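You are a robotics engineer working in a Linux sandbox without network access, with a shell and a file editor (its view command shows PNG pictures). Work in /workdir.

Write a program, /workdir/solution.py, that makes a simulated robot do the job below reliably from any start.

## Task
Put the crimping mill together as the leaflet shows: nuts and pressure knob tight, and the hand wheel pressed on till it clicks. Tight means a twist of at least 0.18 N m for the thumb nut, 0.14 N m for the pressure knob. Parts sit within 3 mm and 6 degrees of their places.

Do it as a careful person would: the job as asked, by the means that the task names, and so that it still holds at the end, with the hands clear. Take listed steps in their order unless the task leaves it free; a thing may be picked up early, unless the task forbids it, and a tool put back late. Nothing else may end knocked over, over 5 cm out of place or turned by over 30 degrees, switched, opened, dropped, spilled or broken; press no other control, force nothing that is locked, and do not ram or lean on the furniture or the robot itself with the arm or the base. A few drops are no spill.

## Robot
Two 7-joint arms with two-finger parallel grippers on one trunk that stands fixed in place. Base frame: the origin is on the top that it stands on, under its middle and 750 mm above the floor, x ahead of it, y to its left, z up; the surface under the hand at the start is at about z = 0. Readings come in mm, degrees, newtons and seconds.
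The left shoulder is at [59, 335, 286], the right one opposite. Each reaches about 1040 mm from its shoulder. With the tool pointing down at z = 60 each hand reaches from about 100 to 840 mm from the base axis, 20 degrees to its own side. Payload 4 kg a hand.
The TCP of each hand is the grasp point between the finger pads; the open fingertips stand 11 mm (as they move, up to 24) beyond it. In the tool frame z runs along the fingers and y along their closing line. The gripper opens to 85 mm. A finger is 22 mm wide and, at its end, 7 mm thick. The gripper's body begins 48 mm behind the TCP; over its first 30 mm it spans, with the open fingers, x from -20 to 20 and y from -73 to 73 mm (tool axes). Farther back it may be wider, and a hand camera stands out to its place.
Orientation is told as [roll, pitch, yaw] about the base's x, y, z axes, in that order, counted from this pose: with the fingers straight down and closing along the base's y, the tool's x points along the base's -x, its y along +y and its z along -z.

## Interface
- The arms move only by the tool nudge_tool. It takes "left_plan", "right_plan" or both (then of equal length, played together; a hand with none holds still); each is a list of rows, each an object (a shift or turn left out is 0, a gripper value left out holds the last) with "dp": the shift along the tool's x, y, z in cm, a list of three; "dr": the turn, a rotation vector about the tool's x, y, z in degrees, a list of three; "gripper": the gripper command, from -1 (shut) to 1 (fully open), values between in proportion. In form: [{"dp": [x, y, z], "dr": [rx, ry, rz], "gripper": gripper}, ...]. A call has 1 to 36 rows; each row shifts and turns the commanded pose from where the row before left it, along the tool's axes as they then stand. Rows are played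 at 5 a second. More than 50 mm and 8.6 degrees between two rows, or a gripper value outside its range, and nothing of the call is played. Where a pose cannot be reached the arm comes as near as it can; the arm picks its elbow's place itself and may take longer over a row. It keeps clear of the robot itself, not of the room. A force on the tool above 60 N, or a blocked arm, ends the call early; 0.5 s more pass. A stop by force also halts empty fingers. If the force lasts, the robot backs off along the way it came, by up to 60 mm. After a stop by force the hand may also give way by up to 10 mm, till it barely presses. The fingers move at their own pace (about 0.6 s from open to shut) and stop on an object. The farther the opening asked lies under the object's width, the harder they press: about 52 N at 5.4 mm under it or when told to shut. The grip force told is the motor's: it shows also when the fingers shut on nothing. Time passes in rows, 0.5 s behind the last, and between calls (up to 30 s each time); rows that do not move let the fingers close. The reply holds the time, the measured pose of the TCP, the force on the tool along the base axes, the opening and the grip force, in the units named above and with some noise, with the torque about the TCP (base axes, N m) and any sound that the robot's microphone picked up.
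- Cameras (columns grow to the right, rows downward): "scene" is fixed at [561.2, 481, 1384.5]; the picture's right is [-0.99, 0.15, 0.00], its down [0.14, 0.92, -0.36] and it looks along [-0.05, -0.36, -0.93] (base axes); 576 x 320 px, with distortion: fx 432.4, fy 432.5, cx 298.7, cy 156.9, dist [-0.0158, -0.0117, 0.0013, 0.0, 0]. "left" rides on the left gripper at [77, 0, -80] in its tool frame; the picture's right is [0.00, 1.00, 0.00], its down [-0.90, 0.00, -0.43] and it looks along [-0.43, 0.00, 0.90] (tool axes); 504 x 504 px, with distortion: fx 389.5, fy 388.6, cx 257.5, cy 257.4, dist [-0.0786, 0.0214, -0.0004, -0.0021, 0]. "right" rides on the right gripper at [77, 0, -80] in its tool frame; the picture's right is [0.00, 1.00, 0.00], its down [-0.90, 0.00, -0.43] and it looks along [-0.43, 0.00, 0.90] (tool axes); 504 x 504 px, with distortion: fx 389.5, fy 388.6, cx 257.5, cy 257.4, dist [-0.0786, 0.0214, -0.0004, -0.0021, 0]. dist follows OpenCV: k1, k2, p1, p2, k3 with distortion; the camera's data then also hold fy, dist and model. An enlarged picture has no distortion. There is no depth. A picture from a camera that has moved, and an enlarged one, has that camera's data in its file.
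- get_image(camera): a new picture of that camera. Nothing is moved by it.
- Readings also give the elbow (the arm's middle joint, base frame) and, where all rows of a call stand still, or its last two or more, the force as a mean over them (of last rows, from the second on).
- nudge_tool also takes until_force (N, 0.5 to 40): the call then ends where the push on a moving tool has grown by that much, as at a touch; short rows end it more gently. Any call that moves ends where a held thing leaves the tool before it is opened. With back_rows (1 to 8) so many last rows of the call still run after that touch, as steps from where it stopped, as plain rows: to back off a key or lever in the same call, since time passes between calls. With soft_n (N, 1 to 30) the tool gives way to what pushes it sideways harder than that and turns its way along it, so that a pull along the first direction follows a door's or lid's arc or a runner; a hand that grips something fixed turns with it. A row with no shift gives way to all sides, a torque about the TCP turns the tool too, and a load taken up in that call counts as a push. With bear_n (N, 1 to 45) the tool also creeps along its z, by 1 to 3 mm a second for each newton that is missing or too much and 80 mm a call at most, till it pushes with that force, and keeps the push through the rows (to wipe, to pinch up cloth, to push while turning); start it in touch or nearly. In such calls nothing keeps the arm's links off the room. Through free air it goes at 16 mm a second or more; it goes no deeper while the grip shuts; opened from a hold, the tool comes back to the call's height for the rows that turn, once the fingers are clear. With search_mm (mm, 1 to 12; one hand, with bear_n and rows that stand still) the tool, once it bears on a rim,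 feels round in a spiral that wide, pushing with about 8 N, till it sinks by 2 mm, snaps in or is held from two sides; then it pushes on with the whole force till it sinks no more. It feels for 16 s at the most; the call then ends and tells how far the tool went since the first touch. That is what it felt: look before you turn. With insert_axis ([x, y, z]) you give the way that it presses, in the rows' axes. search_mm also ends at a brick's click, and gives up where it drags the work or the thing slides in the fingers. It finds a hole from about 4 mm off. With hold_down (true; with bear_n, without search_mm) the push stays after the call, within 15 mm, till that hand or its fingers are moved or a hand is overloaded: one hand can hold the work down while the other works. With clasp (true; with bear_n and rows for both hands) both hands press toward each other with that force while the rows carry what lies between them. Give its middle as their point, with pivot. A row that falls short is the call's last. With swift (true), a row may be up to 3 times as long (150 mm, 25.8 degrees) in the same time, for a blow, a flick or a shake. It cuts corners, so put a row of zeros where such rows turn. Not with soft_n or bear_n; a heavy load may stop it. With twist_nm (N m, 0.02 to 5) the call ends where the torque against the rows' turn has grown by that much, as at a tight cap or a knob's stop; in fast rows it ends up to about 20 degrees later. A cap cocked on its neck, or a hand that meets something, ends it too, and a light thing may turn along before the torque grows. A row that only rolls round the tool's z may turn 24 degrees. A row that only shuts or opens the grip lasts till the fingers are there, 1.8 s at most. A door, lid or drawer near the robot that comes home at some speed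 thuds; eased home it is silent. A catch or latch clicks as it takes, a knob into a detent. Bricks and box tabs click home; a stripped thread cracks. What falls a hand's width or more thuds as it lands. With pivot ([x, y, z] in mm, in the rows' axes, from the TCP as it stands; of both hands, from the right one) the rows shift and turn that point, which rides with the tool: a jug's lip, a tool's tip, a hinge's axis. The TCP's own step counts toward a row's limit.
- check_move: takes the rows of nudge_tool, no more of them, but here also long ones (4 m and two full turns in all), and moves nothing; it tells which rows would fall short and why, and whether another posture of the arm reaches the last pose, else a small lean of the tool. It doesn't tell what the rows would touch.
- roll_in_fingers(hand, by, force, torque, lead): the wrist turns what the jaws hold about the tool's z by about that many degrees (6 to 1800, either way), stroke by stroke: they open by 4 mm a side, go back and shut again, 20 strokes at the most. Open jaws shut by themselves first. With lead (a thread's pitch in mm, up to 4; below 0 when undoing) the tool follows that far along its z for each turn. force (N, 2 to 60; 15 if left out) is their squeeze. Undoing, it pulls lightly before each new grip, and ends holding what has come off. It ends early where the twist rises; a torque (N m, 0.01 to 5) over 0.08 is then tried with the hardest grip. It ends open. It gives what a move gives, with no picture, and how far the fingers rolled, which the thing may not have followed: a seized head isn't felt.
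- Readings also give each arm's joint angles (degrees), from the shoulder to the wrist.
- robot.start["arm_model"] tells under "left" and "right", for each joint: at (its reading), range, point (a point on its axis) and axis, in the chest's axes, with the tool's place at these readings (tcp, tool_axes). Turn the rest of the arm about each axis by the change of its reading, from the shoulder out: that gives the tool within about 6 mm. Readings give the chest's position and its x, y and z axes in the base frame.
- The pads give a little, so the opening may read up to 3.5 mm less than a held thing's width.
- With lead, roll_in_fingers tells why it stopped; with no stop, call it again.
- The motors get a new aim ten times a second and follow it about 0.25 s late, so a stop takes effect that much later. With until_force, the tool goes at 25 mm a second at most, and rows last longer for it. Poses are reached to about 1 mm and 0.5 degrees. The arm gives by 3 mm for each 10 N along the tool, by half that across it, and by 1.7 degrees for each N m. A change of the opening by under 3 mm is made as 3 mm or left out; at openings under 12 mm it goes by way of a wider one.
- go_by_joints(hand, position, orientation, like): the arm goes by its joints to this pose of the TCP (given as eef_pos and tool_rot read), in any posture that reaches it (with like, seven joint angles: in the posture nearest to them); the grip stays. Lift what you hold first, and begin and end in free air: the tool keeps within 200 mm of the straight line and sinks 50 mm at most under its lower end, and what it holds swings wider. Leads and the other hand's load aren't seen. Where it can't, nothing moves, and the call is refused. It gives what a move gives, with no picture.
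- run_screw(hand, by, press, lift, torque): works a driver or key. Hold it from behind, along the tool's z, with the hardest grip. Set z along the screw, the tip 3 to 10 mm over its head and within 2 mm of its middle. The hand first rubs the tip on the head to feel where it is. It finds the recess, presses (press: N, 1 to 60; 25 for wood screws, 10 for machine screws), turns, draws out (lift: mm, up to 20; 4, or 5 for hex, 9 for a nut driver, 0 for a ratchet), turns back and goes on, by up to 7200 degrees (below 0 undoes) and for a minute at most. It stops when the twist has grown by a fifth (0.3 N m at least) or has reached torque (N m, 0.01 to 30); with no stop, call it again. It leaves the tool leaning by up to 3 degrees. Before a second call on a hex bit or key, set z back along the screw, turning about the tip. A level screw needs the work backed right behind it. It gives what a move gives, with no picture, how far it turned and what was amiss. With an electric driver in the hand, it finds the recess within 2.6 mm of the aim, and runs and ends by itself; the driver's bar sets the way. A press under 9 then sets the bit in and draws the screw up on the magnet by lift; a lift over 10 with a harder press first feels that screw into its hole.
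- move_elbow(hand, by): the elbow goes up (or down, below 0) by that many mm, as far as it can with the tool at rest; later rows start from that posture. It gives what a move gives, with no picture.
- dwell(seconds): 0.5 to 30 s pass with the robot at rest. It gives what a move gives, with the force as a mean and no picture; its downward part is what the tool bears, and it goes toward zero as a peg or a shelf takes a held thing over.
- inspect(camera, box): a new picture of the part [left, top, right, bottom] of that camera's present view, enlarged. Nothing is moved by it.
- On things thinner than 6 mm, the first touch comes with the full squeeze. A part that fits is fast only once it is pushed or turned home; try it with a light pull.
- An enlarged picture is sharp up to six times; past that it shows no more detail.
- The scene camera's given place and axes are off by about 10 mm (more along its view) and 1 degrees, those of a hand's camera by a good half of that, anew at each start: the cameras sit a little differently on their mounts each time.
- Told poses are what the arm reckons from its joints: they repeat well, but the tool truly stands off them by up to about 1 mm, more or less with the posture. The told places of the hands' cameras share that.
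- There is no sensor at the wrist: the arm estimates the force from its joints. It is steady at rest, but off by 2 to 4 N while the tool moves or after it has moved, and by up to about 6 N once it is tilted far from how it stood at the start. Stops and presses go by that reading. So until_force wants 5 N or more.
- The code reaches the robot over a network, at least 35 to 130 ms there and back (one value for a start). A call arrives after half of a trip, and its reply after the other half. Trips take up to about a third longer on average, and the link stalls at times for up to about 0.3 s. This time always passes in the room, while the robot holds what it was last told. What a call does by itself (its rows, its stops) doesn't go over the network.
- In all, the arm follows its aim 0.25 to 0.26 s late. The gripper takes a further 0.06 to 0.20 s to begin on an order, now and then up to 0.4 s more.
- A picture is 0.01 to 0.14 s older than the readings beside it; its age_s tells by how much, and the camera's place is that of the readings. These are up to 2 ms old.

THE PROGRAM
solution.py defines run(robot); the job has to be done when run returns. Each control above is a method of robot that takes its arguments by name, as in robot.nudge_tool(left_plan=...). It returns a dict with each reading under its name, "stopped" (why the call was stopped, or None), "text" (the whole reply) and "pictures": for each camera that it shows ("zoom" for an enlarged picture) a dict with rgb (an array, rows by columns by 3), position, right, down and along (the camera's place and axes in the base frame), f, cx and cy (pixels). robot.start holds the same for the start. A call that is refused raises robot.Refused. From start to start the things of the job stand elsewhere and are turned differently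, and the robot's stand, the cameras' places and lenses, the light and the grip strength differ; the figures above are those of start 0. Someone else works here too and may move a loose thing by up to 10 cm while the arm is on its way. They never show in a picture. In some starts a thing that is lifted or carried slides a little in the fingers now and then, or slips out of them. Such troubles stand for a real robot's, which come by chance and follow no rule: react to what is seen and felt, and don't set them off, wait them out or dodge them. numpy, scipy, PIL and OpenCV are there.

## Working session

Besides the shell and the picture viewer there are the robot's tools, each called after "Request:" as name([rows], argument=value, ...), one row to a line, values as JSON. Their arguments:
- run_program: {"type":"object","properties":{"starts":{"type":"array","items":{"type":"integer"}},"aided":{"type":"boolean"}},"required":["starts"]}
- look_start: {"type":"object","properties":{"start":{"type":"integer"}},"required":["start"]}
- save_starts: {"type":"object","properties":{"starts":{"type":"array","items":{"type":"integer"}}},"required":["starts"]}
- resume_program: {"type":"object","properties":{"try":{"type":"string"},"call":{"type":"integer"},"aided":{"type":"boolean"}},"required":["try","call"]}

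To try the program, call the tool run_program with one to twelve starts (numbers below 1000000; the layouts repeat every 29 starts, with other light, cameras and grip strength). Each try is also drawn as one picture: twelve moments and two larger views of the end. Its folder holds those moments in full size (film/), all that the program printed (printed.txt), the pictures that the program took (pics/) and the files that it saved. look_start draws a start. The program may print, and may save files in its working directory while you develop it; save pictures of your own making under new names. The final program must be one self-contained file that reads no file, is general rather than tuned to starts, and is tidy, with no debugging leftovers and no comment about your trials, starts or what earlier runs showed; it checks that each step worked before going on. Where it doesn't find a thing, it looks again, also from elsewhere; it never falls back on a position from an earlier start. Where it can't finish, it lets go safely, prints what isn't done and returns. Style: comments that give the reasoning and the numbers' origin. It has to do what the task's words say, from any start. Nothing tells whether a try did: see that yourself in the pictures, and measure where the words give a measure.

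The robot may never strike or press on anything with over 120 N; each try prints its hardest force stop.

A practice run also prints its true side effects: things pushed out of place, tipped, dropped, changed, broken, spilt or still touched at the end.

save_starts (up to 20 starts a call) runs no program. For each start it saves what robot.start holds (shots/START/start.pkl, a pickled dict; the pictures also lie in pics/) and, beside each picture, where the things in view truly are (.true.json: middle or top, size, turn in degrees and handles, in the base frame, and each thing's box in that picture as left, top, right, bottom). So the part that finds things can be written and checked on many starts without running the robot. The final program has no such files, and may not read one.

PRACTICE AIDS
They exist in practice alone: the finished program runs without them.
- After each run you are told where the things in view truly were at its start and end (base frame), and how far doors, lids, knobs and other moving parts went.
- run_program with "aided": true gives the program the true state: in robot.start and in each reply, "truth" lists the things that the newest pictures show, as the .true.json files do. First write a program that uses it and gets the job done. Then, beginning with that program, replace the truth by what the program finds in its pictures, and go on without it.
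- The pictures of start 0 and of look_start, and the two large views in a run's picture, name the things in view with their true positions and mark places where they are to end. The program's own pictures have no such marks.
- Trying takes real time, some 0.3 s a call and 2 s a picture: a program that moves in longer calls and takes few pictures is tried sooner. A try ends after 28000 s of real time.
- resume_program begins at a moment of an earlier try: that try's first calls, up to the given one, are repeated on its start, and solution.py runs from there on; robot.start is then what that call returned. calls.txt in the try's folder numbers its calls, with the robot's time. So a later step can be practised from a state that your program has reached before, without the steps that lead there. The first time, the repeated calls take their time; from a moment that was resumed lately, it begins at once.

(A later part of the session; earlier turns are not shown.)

```bash
cd /workdir/dev; cat m1_parts.py
```

```text
# ---------------------------------------------------------------- the kit
# All sizes were measured on the parts with the hand cameras. A part's own axes are those that it has in the
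# finished mill: x along the rollers toward the hand wheel, y from the feed table to the delivery table, z up.
ORIGIN = np.zeros(3)
SIDES = (-1, 1)
BASE_TOP, SILL_TOP, TABLE_TOP, POST_TOP, YOKE_TOP, STUD_TOP = 14.0, 22.0, 47.0, 90.0, 98.0, 110.6
BASE_HALF, TRAY_HALF, TRAY_FLOOR = (75, 80), (133, 153), 5.0
STUDS = ((60, -20), (-60, 20))
LEAFLET_LEAN, TALLEST = 60.0, 270.0     # the leaflet is the tallest thing; till it is found, the hands stay above that


def frame_shape():
    shape = Shape(2.37)
    shape.box(-75, 75, -80, 80, 2, BASE_TOP)
    for sx, sy in itertools.product(SIDES, SIDES):
        shape.slot(36 * sx, 52 * sy, BASE_TOP, 2.25, 17.3, 1.2)
        # A post, with a chamfer of 1.5 x 2 mm on the three sides that lead a bearing in.
        x0, x1, y0, y1, neck = 54 * sx, 66 * sx, 10.4 * sy, 30 * sy, POST_TOP - 2
        shape.box(x0, x1, y0, y1, BASE_TOP, neck, edges=False)
        shape.box(x0 + 1.5 * sx, x1 - 1.5 * sx, y0 + 1.5 * sy, y1, BASE_TOP, POST_TOP, edges=False)
        shape.rectangle(x0 + 1.5 * sx, x1 - 1.5 * sx, y0 + 1.5 * sy, y1, POST_TOP)
        shape.line((x0, y0, neck), (x1, y0, neck))
        for x in (x0, x1):
            shape.line((x, y0, SILL_TOP), (x, y0, neck))
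            shape.line((x, y1, BASE_TOP), (x, y1, neck))
            shape.line((x, y0, neck), (x, y1, neck))
    for x, y in STUDS:
        shape.box(x - 6, x + 6, -10.4, 10.4, BASE_TOP, SILL_TOP, edges=False)
        for face in (x - 6, x + 6):
            shape.line((face, -10.4, SILL_TOP), (face, 10.4, SILL_TOP))
        shape.rod(np.array([x, y, 0]), 2, POST_TOP, STUD_TOP - 1, 3, rims=(0, 0))
        shape.arc(np.array([x, y, STUD_TOP]), 2, 2.3, least=10)
    return shape


def table_shape(slotted):
    shape = Shape(2.37)
    shape.box(-48, 48, -25, 25, 35, 41)
    for sx in SIDES:
        shape.box(34 * sx, 38 * sx, -17, 17, 0, 35)
        if slotted:
            shape.slot(24 * sx, -3, 41, 1.7, 10.3, 1.0)
    return shape


def guide_shape():
    shape = Shape(1.13)
    shape.box(-4, 4, -19, 19, -3.7, 10)
    shape.box(-1.5, 1.5, -10.1, 10.1, -10, -3.7)
    return shape


def bearing_shape(height, notches):
    """An H seen from above, whose grooves take the posts; notches tells the ends (-1, 1) that take a shaft."""
    shape = Shape(1.13)
    thick, wide, core, groove, notch, top = 9.4, 14.0, 10.0, 6.4, 4.25, height / 2
    for sy in SIDES:
        shape.box(-thick, thick, sy * notch, sy * core, -top, top, edges=False)
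        for sx in SIDES:
            shape.box(sx * groove, sx * thick, sy * core, sy * wide, 1.5 - top, top - 1.5, edges=False)
            shape.box(sx * (groove + 1.2), sx * thick, sy * core, sy * wide, -top, top, edges=False)
            shape.line((sx * thick, sy * wide, -top), (sx * thick, sy * wide, top))
            shape.line((sx * groove, sy * wide, 1 - top), (sx * groove, sy * wide, top - 1))
            for sz in SIDES:
                shape.line((sx * thick, sy * notch * (sz in notches), sz * top), (sx * thick, sy * wide, sz * top))
                shape.line((sx * thick, sy * wide, sz * top), (sx * (groove + 1), sy * wide, sz * top))
                shape.line((sx * groove, sy * core, sz * (top - 1)), (sx * groove, sy * wide, sz * (top - 1)))
        for sz in SIDES:
            shape.line((-groove, sy * core, sz * top), (groove, sy * core, sz * top))
            if sz in notches:
                shape.line((-thick, sy * notch, sz * top), (thick, sy * notch, sz * top))
    shape.box(-thick, thick, -notch, notch, notch * (-1 in notches) - top, top - notch * (1 in notches), edges=False)
    for sz, sx in itertools.product(notches, SIDES):
        shape.arc(np.array([sx * thick, 0, sz * top]), 0, notch, *((200, 340) if sz > 0 else (20, 160)))
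    return shape


def roller_shape(driven):
    """The fluted drum, and at -x the gear; the tips of the teeth make its outline, their flanks its rims."""
    shape = Shape(1.87, rough=0.3)
    shape.rod(ORIGIN, 0, -48.5, 48.5, 13.95, rims=(0, 0))
    shape.rod(ORIGIN, 0, -49.1, 49.1, 12.7, outline=False)
    shape.rod(ORIGIN, 0, -72, -49.1, 4, rims=(0, 0))
    shape.rod(ORIGIN, 0, -80.7, -72.1, 14.8, rims=(0, 0))
    for x in (-80.9, -71.9):
        shape.arc(x * EX, 0, 14)
    shape.rod(ORIGIN, 0, -83, -80.7, 4, rims=(1, 0))
    if driven:
        shape.rod(ORIGIN, 0, 49.1, 73, 4, rims=(0, 0))
        shape.rod(ORIGIN, 0, 73, 80, 7.5)
        shape.rod(ORIGIN, 0, 80, 91, 4, rims=(0, 1))
    else:
        shape.rod(ORIGIN, 0, 49.1, 69, 4, rims=(0, 1))
    return shape


def bar_shape():
    shape = Shape(2.37)
    shape.box(-66.6, 66.6, -9.6, 9.6, -3.9, 3.9)
    for sx in SIDES:
        shape.box(66.6 * sx, 70.6 * sx, -13.8, 13.8, -3.9, 3.9)
    return shape


def yoke_shape():
    shape = Shape(2.37)
    shape.box(-70, 70, -28, 28, -4, 4)
    for (x, y), radius in zip(STUDS + ((0, 0),), (3.75, 3.75, 4.3)):
        for z in (-4, 4):
            shape.arc(np.array([x, y, z]), 2, radius, least=16)
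    return shape


def nut_shape():
    shape = Shape(1.13, rough=0.35)
    shape.rod(ORIGIN, 2, 5.8, 14.3, 12.8, rims=(1, 0))
    shape.rod(ORIGIN, 2, 0, 5.8, 7, rims=(1, 0))
    shape.arc(15 * EZ, 2, 12.1)
    for z in (0, 15):
        shape.arc(z * EZ, 2, 3.2)
    return shape


def knob_shape():
    shape = Shape(1.13, rough=0.65)
    shape.rod(ORIGIN, 2, 21.9, 33.9, 16.8, rims=(1, 0))
    shape.rod(ORIGIN, 2, 0, 21.9, 4, rims=(1, 0))
    shape.arc(34.9 * EZ, 2, 16.0)
    return shape


def wheel_shape():
    shape = Shape(1.13, rough=0.55)
    shape.rod(ORIGIN, 0, -6, 6, 22.8)
    shape.arc(6 * EX, 0, 4.24)
    shape.arc(-6 * EX, 0, 5.3)
    shape.rod(15 * EZ, 0, 6, 22, 4.6, rims=(0, 1))
    return shape


def tray_shape(fixtures):
    """A tray of 266 x 306 mm with its wooden fixtures (x, y, half sizes, top)."""
    shape = Shape(5.0, rough=0.8, backdrop=True)
    shape.box(-133, 133, -153, 153, 0, 5, edges=False)
    for side in SIDES:
        shape.box(128 * side, 133 * side, -153, 153, 0, 10, edges=False)
        shape.box(-133, 133, 148 * side, 153 * side, 0, 10, edges=False)
        shape.line((133 * side, -135, 10), (133 * side, 135, 10))
        shape.line((-115, 153 * side, 10), (115, 153 * side, 10))
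    for x, y, half_x, half_y, top in fixtures:
        shape.box(x - half_x, x + half_x, y - half_y, y + half_y, 5, top, edges=False)
        shape.rectangle(x - half_x, x + half_x, y - half_y, y + half_y, top)
    return shape


def leaflet_shape():
    """The board of 420 x 302 mm that leans back, from the middle of its foot; with the grid printed on it."""
    shape, lean = Shape(6.0), turn(EX, LEAFLET_LEAN)
    shape.boxes.append((lean @ shift(0, 152.5, -3), np.array([210, 152.5, 2.5])))
    for u in (-210, 210, *(80.7 * (np.arange(6) - 2.5))):
        shape.line(carry(lean, (u, 10, 0)), carry(lean, (u, 272.5, 0)))
    for v in (3, 305, *(10 + 87.5 * np.arange(4))):
        shape.line(carry(lean, (-200, v, 0)), carry(lean, (200, v, 0)))
    return shape


def stand_shape():
    """What of the robot itself stands on the table: the mast in its middle and the feet of the arms."""
    shape = Shape()
    shape.rod(ORIGIN, 2, 0, 330, 55, rims=(0, 0), outline=False)
    for side in SIDES:
        shape.rod(np.array([60, 330 * side, 0]), 2, 0, 330, 50, rims=(0, 0), outline=False)
    return shape


class Faces:
    """Two opposite faces to grip, width apart along the axis across, and the patch of them that the pads should cover.

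    enough is the part of the patch (mm^2) that makes a sure grip; fits tells whether the fingers are then out of
    the way at the part's seat. axes has its origin in the patch's middle and its y across.
    """

    def __init__(self, across, width, centre, half, enough, fits=True):
        self.width, self.enough, self.fits = width, enough, fits
        self.axes = upright(across, EX if across[2] else EZ, centre)
        steps = [np.arange(0.25 - h, h, 0.5) if h else np.zeros(1) for h in half]
        self.patch = centre + np.stack(np.meshgrid(*steps), -1).reshape(-1, 3)

    def turned(self, pose):
        other = copy.copy(self)
        other.axes, other.patch = pose @ self.axes, carry(pose, self.patch)
        return other

    def hold(self, grip):
        """How sure the grip is (0 to 1) with the tool at this pose in the part's axes."""
        x, _, z = carry(inverse(grip), self.patch).T
        return min(1.0, 0.25 * np.count_nonzero((np.abs(x) < 11) & (z < finger_tip(self.width) - 0.5)) / self.enough)


HALF_TURN = [np.eye(4), turn(EZ, 180)]
ANY_WAY_UP = HALF_TURN + [turn(EX, 180), turn(EY, 180)]


def all_round(axis):
    return [turn(axis, degrees) for degrees in range(0, 360, 15)]


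class Kind:
    """A kind of part.

    twins are the turns that leave it the same, round the axis (0 or 2) that it is round about, if any.
    It comes to its seat from the side that way points to, begins to engage entry mm before the seat, and may be
    let go up to drop mm above it, guided as it is there. The last tight mm are pressed, or screwed where there is
    a thread (its pitch in mm, the twist to give in N m). stored are its poses on the trays' wooden fixtures.
    Over the span of x that black gives, it is black instead of its colour.
    """

    def __init__(self, name, shape, colour, twins, faces=(), seats=(), entry=0.0, drop=0.0, round_about=None, way=EZ,
                 stored=(), black=(0, 0), tight=0.0, thread=None):
        self.name, self.shape, self.colour, self.twins, self.way, self.stored = name, shape, colour, twins, way, list(stored)
        self.seats, self.entry, self.drop, self.round_about = seats, entry, drop, round_about
        self.tight, self.thread = tight, thread
        self.faces = list(faces) if round_about is None else [f.turned(t) for f in faces for t in twins[:12]]
        self.middle, self.radius, self.black = shape.middle, shape.radius, black

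    def patches(self, eye):
        """Points that this eye (own axes) should see in each colour, drawn in so that none falls on the background."""
        faces = self.shape.sketch(eye)[2]
        black = (faces[:, 0] > self.black[0]) & (faces[:, 0] < self.black[1])
        groups = [(self.colour, faces[~black])] + [("black", faces[black])] * int(black.sum() > 1)
        return [(colour, 0.8 * points + 0.2 * points.mean(0)) for colour, points in groups]

    def laid(self, rotation, height=0.0):
        """The pose with this rotation that has the middle over the origin and the lowest point at this height."""
        return shift(*-carry(rotation, self.middle)[:2], height - carry(rotation, self.shape.skin)[:, 2].min()) @ rotation

    def rests(self):
        """The ways that the part can lie on a level top, upright first: on each face of its hull that holds it."""
        planes, weight, rests = ConvexHull(self.shape.skin).equations, self.shape.skin.mean(0), []
        for plane in planes[np.argsort(planes[:, 2])]:
            down, height = plane[:3], -plane @ (*weight, 1)
            # Nothing stays on end with its weight more than 40 mm up.
            if height < 40 and (planes @ (*(weight + height * down), 1)).max() < 0.3 and all(
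                    angle_between(twin[:3, :3] @ down, -rest[2, :3]) > 14 for rest in rests for twin in self.twins):
                rests.append(self.laid(swing(down, -EZ)))
        return rests

    def tilt(self, pose):
        """By how many degrees a part at this pose lies off the way up that it has in the mill."""
        return min(angle_between((pose @ twin)[:3, 2], EZ) for twin in self.twins)

    def period(self, rest):
        """By how many degrees a part that lies so has to be turned about the vertical to look the same."""
        if self.round_about == 2 and abs(rest[2, 2]) > 0.99:
            return 1
        return 360 if self.unlike(rest, turn(EZ, 180) @ rest) else 180

    def unlike(self, a, b):
        """Whether two poses differ by more than a fit makes good, or the part's symmetry."""
        if np.linalg.norm(carry(a, self.middle) - carry(b, self.middle)) > max(4.0, 0.15 * self.radius):
            return True
        return apart_in_turn(a, b @ np.array(self.twins)).min() > 14


def table_kind(name, colour, slotted, y):
    return Kind(name, table_shape(slotted), colour, HALF_TURN[:2 - slotted], [Faces(EY, 50, (0, 0, 38), (9, 0, 3), 100)],
                [shift(0, y, TABLE_TOP - 41)], entry=BASE_TOP + 41 - TABLE_TOP, drop=1.0)


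def bearing_kind(name, colour, height, notches, bottom, drop):
    faces = [Faces(EX, 18.8, ORIGIN, (0, 9, height / 2), 190),
             Faces(EY, 28, ORIGIN, (9, 0, height / 2), 190, fits=False),
             Faces(EZ, height, ORIGIN, (9, 9, 0), 190, fits=False)]
    # It has 0.4 mm of play on the posts and is kept to the outer end of that, since the rollers end 0.6 mm from it.
    return Kind(name, bearing_shape(height, notches), colour, ANY_WAY_UP if len(notches) == 2 else HALF_TURN, faces,
                [shift(x, 0, bottom + height / 2) for x in (-60.3, 60.3)], entry=POST_TOP - bottom, drop=drop)


def roller_kind(name, colour, driven, height):
    return Kind(name, roller_shape(driven), colour, all_round(EX), [Faces(EY, 27.5, ORIGIN, (9, 0, 2), 72)],
                [shift(0, 0, height)], entry=POST_TOP + 4 - height, drop=10.0, round_about=0,
                stored=[shift(0, 0, 25)], black=(-81.5, -71.5))


FRAME = Kind("frame", frame_shape(), "crimson", HALF_TURN)
FEED = table_kind("feed table", "pale", True, -52)
DELIVERY = table_kind("delivery table", "teal", False, 52)
GUIDE = Kind("paper guide", guide_shape(), "red", HALF_TURN,
             [Faces(EX, 8, (0, 0, 3.5), (0, 9, 6.5), 190), Faces(EY, 38, (0, 0, 3.5), (4, 0, 6.5), 150)],
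             [shift(x, -55, TABLE_TOP + 3.7) for x in (-24, 24)], entry=6.3, drop=1.0)
LOW = bearing_kind("low bearing", "brass", 12.3, (1,), SILL_TOP, 24.0)
LOWER = roller_kind("lower roller", "steel", True, 34.05)
MIDDLE = bearing_kind("middle bearing", "pale", 27.3, (-1, 1), 34.3, 3.0)
UPPER = roller_kind("upper roller", "blue", False, 61.35)
TOP = bearing_kind("top bearing", "black", 18.0, (-1,), 61.6, 7.0)
BAR = Kind("pressure bar", bar_shape(), "steel", ANY_WAY_UP, [Faces(EY, 19.2, ORIGIN, (9, 0, 4), 130)],
           [shift(0, 0, 83.6)], entry=10.4, drop=2.0, stored=[shift(0, 0, 18)])
YOKE = Kind("yoke", yoke_shape(), "crimson", HALF_TURN, [Faces(EY, 56, ORIGIN, (9, 0, 4), 130)],
            [shift(0, 0, 94)], entry=STUD_TOP - POST_TOP, drop=2.0, stored=[shift(0, 0, 18)])
# Nuts (M6) and knob (M8) get twice the twist that is asked for, since the wrist reads it only to 0.12 N m.
NUT = Kind("thumb nut", nut_shape(), "brass", all_round(EZ), [Faces(EY, 25.6, (0, 0, 10.4), (3, 0, 4.5), 50)],
           [shift(x, y, YOKE_TOP) for x, y in STUDS], entry=STUD_TOP - YOKE_TOP, round_about=2, tight=5.7, thread=(1.0, 0.38))
KNOB = Kind("pressure knob", knob_shape(), "black", all_round(EZ), [Faces(EY, 33.6, (0, 0, 28.4), (3, 0, 6), 66)],
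            [shift(0, 0, 88.2)], entry=9.8, round_about=2, stored=[shift(0, 0, 8.6)], tight=5.6, thread=(1.25, 0.31))
WHEEL = Kind("hand wheel", wheel_shape(), "pale", all_round(EX), [Faces(EY, 45.6, ORIGIN, (6, 0, 3), 72)],
             [shift(85, 0, 34.05)], entry=12.0, round_about=0, way=EX,
             stored=[shift(0, 0, 30) @ crank for crank in all_round(EX)[::2]], black=(9, 23), tight=2.0)
# The leaflet's steps 2 to 13, in its order.
PARTS = (FEED, DELIVERY, GUIDE, LOW, LOWER, MIDDLE, UPPER, TOP, BAR, YOKE, NUT, KNOB, WHEEL)

ROLLER_TRAY = Kind("roller tray", tray_shape([(-101, -71, 12, 50, 13)] + [
    (x, y, 3, 15, 28) for x in (-48, 72) for y in (46, 114)]), "grey", HALF_TURN[:1])
YOKE_TRAY = Kind("yoke tray", tray_shape([(-85, 75, 3, 70, 14), (-5, 75, 3, 70, 14), (85, 25, 15, 15, 19),
                                          (75, 100, 14, 22, 16)]), "grey", HALF_TURN[:1])
BARE_TRAY = Kind("tray", tray_shape([]), "grey", HALF_TURN)
STAND = Kind("robot's stand", stand_shape(), "pale", HALF_TURN[:1])
LEAFLET = Kind("leaflet", leaflet_shape(), "pale", HALF_TURN[:1])


class Thing:
    """One thing in the room; seat is its pose in the frame's axes once it has been fitted there."""

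    def __init__(self, kind, pose):
        self.kind, self.pose, self.seat = kind, pose, None
        self.set_down = False       # whether a hand has laid it where it is
        self.lost = False           # whether it has gone missing; pose is then where it was last

    @property
    def middle(self):
        return carry(self.pose, self.kind.middle)


def finger_tip(opening):
    """How far the tips stand beyond the TCP: 11 mm when open and 24 mm when shut, on links of 57.5 mm."""
    return 11.5 + np.sqrt(57.5 ** 2 - (37 - (85 - opening) / 2) ** 2) - 44


@functools.cache
def hand_shape(opening, whole=True):
    """The gripper at this opening (whole mm) in the tool's axes; whole adds what its camera can't see."""
    shape, inner, tip = Shape(), opening / 2, finger_tip(opening)
    for side in SIDES:
        shape.box(-11, 11, side * inner, side * (inner + 7), tip - 37.5, tip, edges=False)
        shape.box(-7.5, 7.5, side * inner, side * (inner + 13.5), tip - 38, tip - 7, edges=False)
        shape.box(-14, 14, side * (inner + 2), side * (inner + 35), tip - 65, tip - 37, edges=False)
        shape.box(-19.5, 19.5, side * min(inner + 2, 13), side * (inner + 13), -60, tip - 39, edges=False)
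    shape.box(-20, 20, -73, 73, -95, -48, edges=False)
    if whole:
        shape.box(64, 100, -16, 16, -115, -74, edges=False)
        shape.box(-57, -32, -25, 25, -123, -79, edges=False)
        shape.rod(ORIGIN, 2, -170, -90, 45, rims=(0, 0), outline=False)
        shape.rod(ORIGIN, 2, -360, -170, 68, rims=(0, 0), outline=False)
    return shape
```

```bash
cd /workdir/runs; n=$(grep -n '^!!' 029_start62/log.txt | head -1 | cut -d: -f1); m=$(grep -n '^!!' 029_start62/log.txt | sed -n 2p | cut -d: -f1); sed -n "$n,$((m+3))p" 029_start62/log.txt | sed -E 's/ real=[0-9.]+//; s/ M=\[[^]]*\]//' | cut -c1-200 | awk 'NR<62 || NR>140'
```

```text
!! Trying again: the feed table has left the fingers.
      #108 t=253.0 nudge_ l n=1  p=[420.6, 594.6, 365.9] r=[-0.3, 0.0, -143.8] F=[-2.4, -0.3, 1.6] w=85.2 g=0.0 
      #109 t=254.4 nudge_ r n=1  p=[397.5, -132.6, 78.2] r=[-0.3, 0.1, -43.7] F=[1.0, 0.0, 0.8] w=85.2 g=0.0 
      #110 t=256.9 nudge_ r n=9  p=[470.4, -144.5, 310.6] r=[3.1, 29.9, -39.1] F=[0.7, -0.9, -0.2] w=85.2 g=0.0 
   frame True sup 0.84 n 833 moved [ 0.25 -0.6   0.06  0.01  0.06 -0.03]
== feed table at call 111 t 256.9 real 986 cpu 176
      #112 t=258.8 nudge_ r n=5  p=[436.6, -160.2, 186.2] r=[-8.8, 28.8, -62.5] F=[2.7, -0.3, 1.6] w=85.2 g=0.0 
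   frame True sup 0.90 n 784 moved [ 0.17  0.41 -0.21 -0.   -0.04  0.08]
      #115 t=267.1 nudge_ r n=36  p=[396.0, -177.8, 123.1] r=[22.3, -19.2, 44.8] F=[1.2, 0.4, 1.3] w=85.2 g=0.1  j=[20, 28, 26, 123, -54, 53, -85]
      #116 t=270.3 nudge_ r n=13  p=[389.4, -183.1, 113.9] r=[29.7, 0.1, 0.0] F=[2.8, 0.6, 0.7] w=85.2 g=0.1  j=[25, 29, 35, 128, -62, 54, -123]
   frame True sup 0.82 n 1285 moved [-0.16 -0.08 -0.08 -0.03  0.02 -0.02]
      #119 t=272.9 nudge_ r n=7  p=[426.9, -204.2, 154.2] r=[30.0, 2.5, 40.6] F=[-0.5, 0.0, 0.3] w=85.2 g=0.0 
   frame True sup 0.84 n 1281 moved [-0.07  0.31  0.07  0.03  0.   -0.03]
   seat feed table off [ 0.26  0.34  0.35  0.64 -0.06 -0.21] 12 [(0.14, 1662, 13.9), (0.14, 1086, 14.7), (0.13, 1638, 11.0)]
      #122 t=277.9 nudge_ r n=18  p=[363.3, -82.9, 312.1] r=[2.7, 29.9, 140.7] F=[-0.6, 0.3, -0.6] w=85.2 g=0.0  j=[75, 15, 17, 96, 25, 78, -105]
      #127 t=280.3 nudge_ r n=6  p=[370.2, -222.2, 302.1] r=[-12.9, 7.4, 119.2] F=[0.5, 2.2, -0.8] w=85.2 g=0.1 
   read feed table merit 0.28 at [ 585.8 -180.7   25.6] tilt 180
   read feed table merit 0.22 at [ 336.2 -177.8   20.5] tilt 180
   read feed table merit 0.22 at [ 565.6 -138.1   19.2] tilt 78
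   read feed table merit 0.23 at [ 371.3 -188.    23.5] tilt 77
   read feed table merit 0.18 at [ 386.4 -145.5   34.8] tilt 77
   read feed table merit 0.21 at [ 386.  -139.9   67.9] tilt 76
   read feed table merit 0.20 at [ 525.7 -159.5   19. ] tilt 179
   read feed table merit 0.15 at [ 347.9 -162.    19.7] tilt 6
   read feed table merit 0.17 at [ 499.9 -177.9   20.5] tilt 0
      #132 t=314.1 nudge_ r n=13  p=[420.0, -594.1, 365.6] r=[0.2, 0.0, 144.0] F=[1.2, 0.7, 0.1] w=85.2 g=0.1  j=[-2, 23, 55, 75, -19, 91, 18]
      #133 t=316.5 move_e r n=0 {'by': 300} p=[420.1, -594.2, 365.8] r=[0.3, 0.0, 144.0] F=[1.0, -0.6, 0.5] w=85.2 g=0.0 ['right hand out of reach, approached as far as the arm can: row 1']
      #134 t=321.1 nudge_ l n=17  p=[219.1, 109.7, 321.4] r=[-3.1, 29.9, -140.9] F=[-0.5, 0.7, 0.3] w=85.2 g=0.1  j=[26, 15, -68, 104, 32, 95, -140]
      #139 t=324.6 nudge_ l n=7  p=[227.7, 247.8, 313.0] r=[13.1, 7.3, -119.3] F=[-0.2, -2.3, -1.2] w=85.2 g=0.0 
   read feed table merit 0.25 at [346.6  98.6  26.3] tilt 76
   read feed table merit 0.19 at [330.1 273.4  26.1] tilt 77
   read feed table merit 0.25 at [298.9  52.4  25.9] tilt 76
      #144 t=343.0 nudge_ l n=14  p=[419.9, 595.8, 365.3] r=[0.1, -0.2, -144.3] F=[1.2, 0.1, 0.7] w=85.2 g=0.2  j=[-18, 19, 28, 74, -9, 89, 9]
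      #145 t=343.9 move_e l n=0 {'by': 300} p=[419.9, 595.4, 365.4] r=[0.1, -0.2, -144.2] F=[1.2, 0.0, 0.8] w=85.2 g=0.1 ['left hand out of reach, approached as far as the arm can: row 1']
      #146 t=347.6 nudge_ r n=15  p=[626.6, -215.2, 326.7] r=[2.7, 29.8, 140.8] F=[1.6, -0.3, -0.2] w=85.2 g=0.1  j=[25, 28, -1, 73, 30, 71, -74]
      #151 t=350.0 nudge_ r n=6  p=[636.8, -353.7, 318.5] r=[-13.0, 7.1, 119.5] F=[1.0, 1.5, -0.3] w=85.2 g=0.1 
   read feed table merit 0.27 at [ 775.7 -309.4   23.8] tilt 78
   read feed table merit 0.21 at [ 663.1 -419.2   24.2] tilt 178
   read feed table merit 0.24 at [ 728.  -351.1   26.1] tilt 77
      #156 t=364.6 nudge_ r n=9  p=[614.4, -82.8, 311.5] r=[2.9, 29.7, 140.8] F=[-0.3, -0.1, -0.1] w=85.2 g=0.0 
      #161 t=367.0 nudge_ r n=6  p=[623.3, -222.2, 303.0] r=[-13.1, 7.5, 119.0] F=[-0.3, 1.2, -0.8] w=85.2 g=0.1 
   read feed table merit 0.23 at [ 786.3 -295.5   28.9] tilt 77
   read feed table merit 0.22 at [ 782.5 -194.7   25.4] tilt 78
   read feed table merit 0.22 at [ 587.5 -193.2   26.2] tilt 77
      #166 t=383.1 nudge_ r n=15  p=[419.2, -594.6, 365.3] r=[-0.3, -0.1, 143.8] F=[0.9, 0.9, 0.1] w=85.2 g=0.0  j=[-35, 18, 2, 74, -1, 88, 1]
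      #167 t=384.0 move_e r n=0 {'by': 300} p=[419.3, -594.4, 365.5] r=[-0.3, -0.1, 143.8] F=[0.9, 0.8, 0.0] w=85.2 g=0.0 ['right hand out of reach, approached as far as the arm can: row 1']
      #168 t=388.9 nudge_ l n=21  p=[489.8, 36.4, 309.1] r=[-2.8, 30.0, -140.4] F=[-1.5, 1.4, 0.2] w=85.2 g=0.0  j=[54, 30, 5, 74, 28, 81, -96]
      #173 t=391.3 nudge_ l n=6  p=[497.1, 176.2, 304.2] r=[13.1, 7.3, -119.1] F=[-2.5, -0.2, 1.5] w=85.2 g=0.0 
   read feed table merit 0.31 at [360.3 114.3  25.8] tilt 180
   read feed table merit 0.22 at [397.6 246.9  20.5] tilt 79
   read feed table merit 0.20 at [418.5 237.1  20.5] tilt 0
      #178 t=408.4 nudge_ l n=15  p=[421.0, 595.1, 366.8] r=[-0.1, 0.4, -143.9] F=[-0.7, -1.8, -1.6] w=85.2 g=0.1  j=[-20, 19, 24, 74, -7, 88, 7]
      #179 t=409.3 move_e l n=0 {'by': 300} p=[421.0, 595.1, 366.8] r=[-0.1, 0.4, -143.9] F=[-0.8, -1.7, -1.6] w=85.2 g=0.0 ['left hand out of reach, approached as far as the arm can: row 1']
      #180 t=416.0 nudge_ r n=30  p=[82.6, -132.3, 359.1] r=[0.4, 30.0, -179.6] F=[1.0, -0.5, 0.2] w=85.2 g=0.0  j=[-6, -60, -39, 112, -21, 90, -30]
      #181 t=420.4 move_e r n=0 {'by': 300} p=[82.6, -132.6, 359.3] r=[0.4, 30.0, -179.6] F=[1.6, 1.1, 1.5] w=85.2 g=0.1 ['right hand out of reach, approached as far as the arm can: row 1']
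      #186 t=423.7 nudge_ r n=10  p=[199.9, -239.6, 346.6] r=[-13.6, 6.2, 159.3] F=[0.3, 0.5, -0.6] w=85.2 g=0.1  j=[86, -39, 18, 122, 18, 82, -91]
      #187 t=426.0 move_e r n=0 {'by': 300} p=[200.0, -239.4, 346.4] r=[-13.6, 6.1, 159.3] F=[0.5, -0.1, 1.3] w=85.2 g=0.2 ['right hand out of reach, approached as far as the arm can: row 1']
   read feed table merit 0.32 at [94.8 66.4 19.6] tilt 73
   read feed table merit 0.32 at [136.2  19.6  18.5] tilt 73
   read feed table merit 0.23 at [192.2 -45.   19.3] tilt 73
      #192 t=438.8 nudge_ r n=7  p=[235.8, -301.2, 310.2] r=[2.8, 29.7, 140.6] F=[0.6, 1.1, 0.0] w=85.2 g=0.0 
```

```bash
cd /workdir/runs; n=$(grep -n '^!!' 029_start64/log.txt | head -1 | cut -d: -f1); sed -n "$((n-12)),$((n+17))p" 029_start64/log.txt | sed -E 's/ real=[0-9.]+//; s/ M=\[[^]]*\]//' | cut -c1-220; ls 029_start64 | tail -22
```

```text
      #195 t=358.7 nudge_ r n=1  p=[618.4, -156.2, 92.7] r=[-0.2, -0.1, -38.1] F=[1.2, 1.2, -0.3] w=85.1 g=0.1 
   frame True sup 0.92 n 491 moved [ 0.35 -0.21 -0.02 -0.05 -0.03 -0.05]
   seat low bearing off [ 0.43 -0.13 -0.06  0.24  0.14 -0.41] 24 [(1.0, 94, 28.2), (0.81, 96, 30.8), (0.8, 122, 33.8)]
== low bearing at call 197 t 358.7 real 1116 cpu 194
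      #198 t=366.4 nudge_ r n=22  p=[632.3, -418.2, 79.9] r=[-0.3, 0.1, 176.6] F=[1.4, -0.2, -0.3] w=85.1 g=0.1  j=[-4, 49, 10, 75, -10, 57, 12]
      #200 t=367.7 nudge_ r n=3  p=[691.9, -421.2, 69.3] r=[-0.3, -0.2, 176.7] F=[1.8, -0.4, -0.6] w=85.1 g=0.1 
   read low bearing merit 0.80 at [ 691.5 -419.6    5.9] tilt 0 moved [-0.04  1.21  0.22 -0.29  0.13 -0.33]
   plan low bearing PARK [ 455.   -280.      6.15] right cost 5.6 drop 0.0 tilt 0 lean 0 hold 1.00
      #202 t=372.4 nudge_ r n=1  p=[692.1, -421.2, 69.3] r=[-0.3, -0.1, 176.7] F=[1.3, 1.6, -1.1] w=36.3 g=0.1 
      #203 t=373.4 nudge_ r n=2  p=[693.1, -420.5, 65.2] r=[0.2, -0.2, 176.2] F=[0.8, 0.8, 0.0] w=36.8 g=0.0 
      #204 t=376.0 nudge_ r n=10 {'until_force': 8} p=[691.9, -420.4, 33.9] r=[0.2, -0.3, 176.2] F=[0.2, -0.2, 2.0] w=36.3 g=0.2 ["stopped in row 10 (right hand): the force on the tool changed by as much as was asked; th
      #205 t=377.1 nudge_ r n=3  p=[692.5, -420.6, 65.2] r=[0.2, -0.2, 176.2] F=[0.8, -0.8, -1.5] w=36.8 g=0.0 
!! Trying again: the fingers met something on their way down to the low bearing.
      #206 t=377.9 nudge_ l n=1  p=[419.6, 595.7, 365.7] r=[-0.1, 0.0, -143.8] F=[0.0, -0.3, -1.1] w=85.1 g=0.0 
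      #207 t=379.1 nudge_ r n=1  p=[692.4, -420.6, 64.8] r=[0.2, -0.3, 176.2] F=[0.7, -0.7, -1.3] w=85.1 g=0.0 
      #208 t=382.4 nudge_ r n=13  p=[521.1, -204.5, 311.2] r=[0.0, 30.2, -179.9] F=[0.3, 2.3, 0.6] w=85.1 g=0.1  j=[36, 6, 16, 108, 14, 39, -30]
   frame True sup 0.84 n 399 moved [-0.32 -0.45 -0.17  0.05 -0.06 -0.01]
== low bearing at call 209 t 382.4 real 1146 cpu 199
      #210 t=387.8 nudge_ r n=12  p=[632.3, -416.5, 80.2] r=[-0.1, 0.1, 176.0] F=[0.2, 1.7, -0.5] w=85.1 g=0.0  j=[-3, 49, 10, 75, -9, 57, 11]
      #212 t=389.1 nudge_ r n=3  p=[692.0, -420.9, 69.7] r=[0.0, 0.0, 176.4] F=[0.3, 0.2, 0.8] w=85.1 g=0.1 
   read low bearing merit 0.89 at [ 691.6 -419.9    6.4] tilt 0 moved [   0.08   -0.29    0.24    0.05   -0.01 -179.99]
   plan low bearing PARK [ 460.   -125.      6.15] right cost 10.1 drop 0.0 tilt 0 lean 0 hold 1.00
      #214 t=393.3 nudge_ r n=1  p=[691.9, -420.7, 70.0] r=[0.0, 0.0, 176.4] F=[0.3, 0.0, 1.0] w=36.8 g=0.1 
      #215 t=394.4 nudge_ r n=2  p=[692.6, -420.7, 64.9] r=[0.0, 0.1, 176.4] F=[-0.7, -1.0, -1.0] w=36.8 g=0.1 
      #216 t=396.8 nudge_ r n=9 {'until_force': 8} p=[692.7, -420.4, 34.3] r=[0.0, 0.0, 176.5] F=[0.4, 1.7, -0.1] w=36.8 g=0.1 ["stopped in row 9 (right hand): the force on the tool changed by as much as was asked; the c
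      #217 t=398.0 nudge_ r n=3  p=[692.1, -421.1, 64.5] r=[0.0, 0.1, 176.4] F=[1.0, 0.0, 0.0] w=36.8 g=0.0 
!! Trying again: the fingers met something on their way down to the low bearing.
      #218 t=398.8 nudge_ l n=1  p=[419.6, 595.6, 365.7] r=[-0.1, 0.0, -143.8] F=[0.1, -0.5, -1.0] w=85.1 g=0.0 
      #219 t=400.1 nudge_ r n=1  p=[692.1, -420.9, 64.1] r=[0.0, 0.0, 176.4] F=[1.1, 0.0, 0.0] w=84.9 g=0.0 
      #220 t=401.2 nudge_ l n=2  p=[419.6, 595.7, 365.7] r=[-0.1, 0.0, -143.8] F=[0.0, -0.5, -1.0] w=85.1 g=0.1 
s0191_load.jpg
s0197_seatlowbearing.jpg
s0201_examlowbearing.jpg
s0213_examlowbearing.jpg
s0229_examlowbearing.jpg
s0245_examlowbearing.jpg
s0262_examlowbearing.jpg
s0278_examlowbearing.jpg
s0295_examlowbearing.jpg
solution.py
state_105.pkl
state_127.pkl
state_149.pkl
state_176.pkl
state_197.pkl
state_209.pkl
state_225.pkl
state_241.pkl
state_257.pkl
state_274.pkl
state_290.pkl
state_83.pkl
```

View /workdir/runs/029_start64/s0213_examlowbearing.jpg

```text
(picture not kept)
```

```bash
cd /workdir/runs; ls 029_start62 | head -30; grep -n "refused" -B6 029_start62/log.txt | head -9 | sed -E 's/ real=[0-9.]+//; s/ M=\[[^]]*\]//' | cut -c1-220; grep "recognise tray" 029_start64/log.txt
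```

```text
calls.txt
film
film.png
log.txt
pics
printed.txt
s0030_leaf.jpg
s0040_leaf.jpg
s0081_tray.jpg
s0095_tray.jpg
s0099_examfeedtable.jpg
s0121_seatfeedtable.jpg
s0269_seatfeedtable.jpg
s0421_seatfeedtable.jpg
s0573_seatfeedtable.jpg
s0723_seatfeedtable.jpg
s0874_seatfeedtable.jpg
solution.py
state_111.pkl
state_257.pkl
state_409.pkl
state_561.pkl
state_711.pkl
state_862.pkl
state_95.pkl
193-      #238 t=520.4 move_e l n=0 {'by': 300} p=[35.1, 159.2, 376.3] r=[0.2, 14.7, 179.9] F=[-2.1, 0.4, 0.5] w=85.2 g=0.1 ['left hand out of reach, approached as far as the arm can: row 1']
194-      #243 t=524.0 nudge_ l n=12  p=[-92.1, 170.1, 311.9] r=[-18.6, 24.3, 95.9] F=[1.3, 0.3, -0.3] w=85.2 g=0.1  j=[127, -2, -40, 116, 24, 84, -93]
195-   read feed table merit 0.26 at [130.2  11.6  21.5] tilt 74
196-   read feed table merit 0.21 at [201.4 -20.   20.9] tilt 0
197-   read feed table merit 0.26 at [ 94.8 140.7  24.6] tilt 170
198-      #248 t=539.9 nudge_ l n=36  p=[104.2, 329.2, 385.9] r=[-10.7, -15.6, -9.5] F=[-1.9, 1.6, 0.2] w=85.2 g=0.0 ["left hand out of reach, approached as far as the arm can: row 23 (row 23: the arm would meet the robo
199:!! Trying again: nudge_tool was refused: row 1 steps farther than a row can; nothing moved.
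--
296-      #390 t=841.9 move_e l n=0 {'by': 300} p=[36.2, 158.7, 375.6] r=[0.0, 15.0, -179.8] F=[-2.0, 0.8, -0.6] w=85.2 g=0.0 ['left hand out of reach, approached as far as the arm can: row 1']
   recognise tray 0.93 [534.37  83.95   2.31]
   recognise tray 0.82 [534.65  90.61   2.21]
   recognise tray 0.96 [ 528.17 -485.33    1.2 ]
   recognise tray 0.96 [ 526.65 -479.68    0.89]
```

View /workdir/runs/029_start62/s0121_seatfeedtable.jpg

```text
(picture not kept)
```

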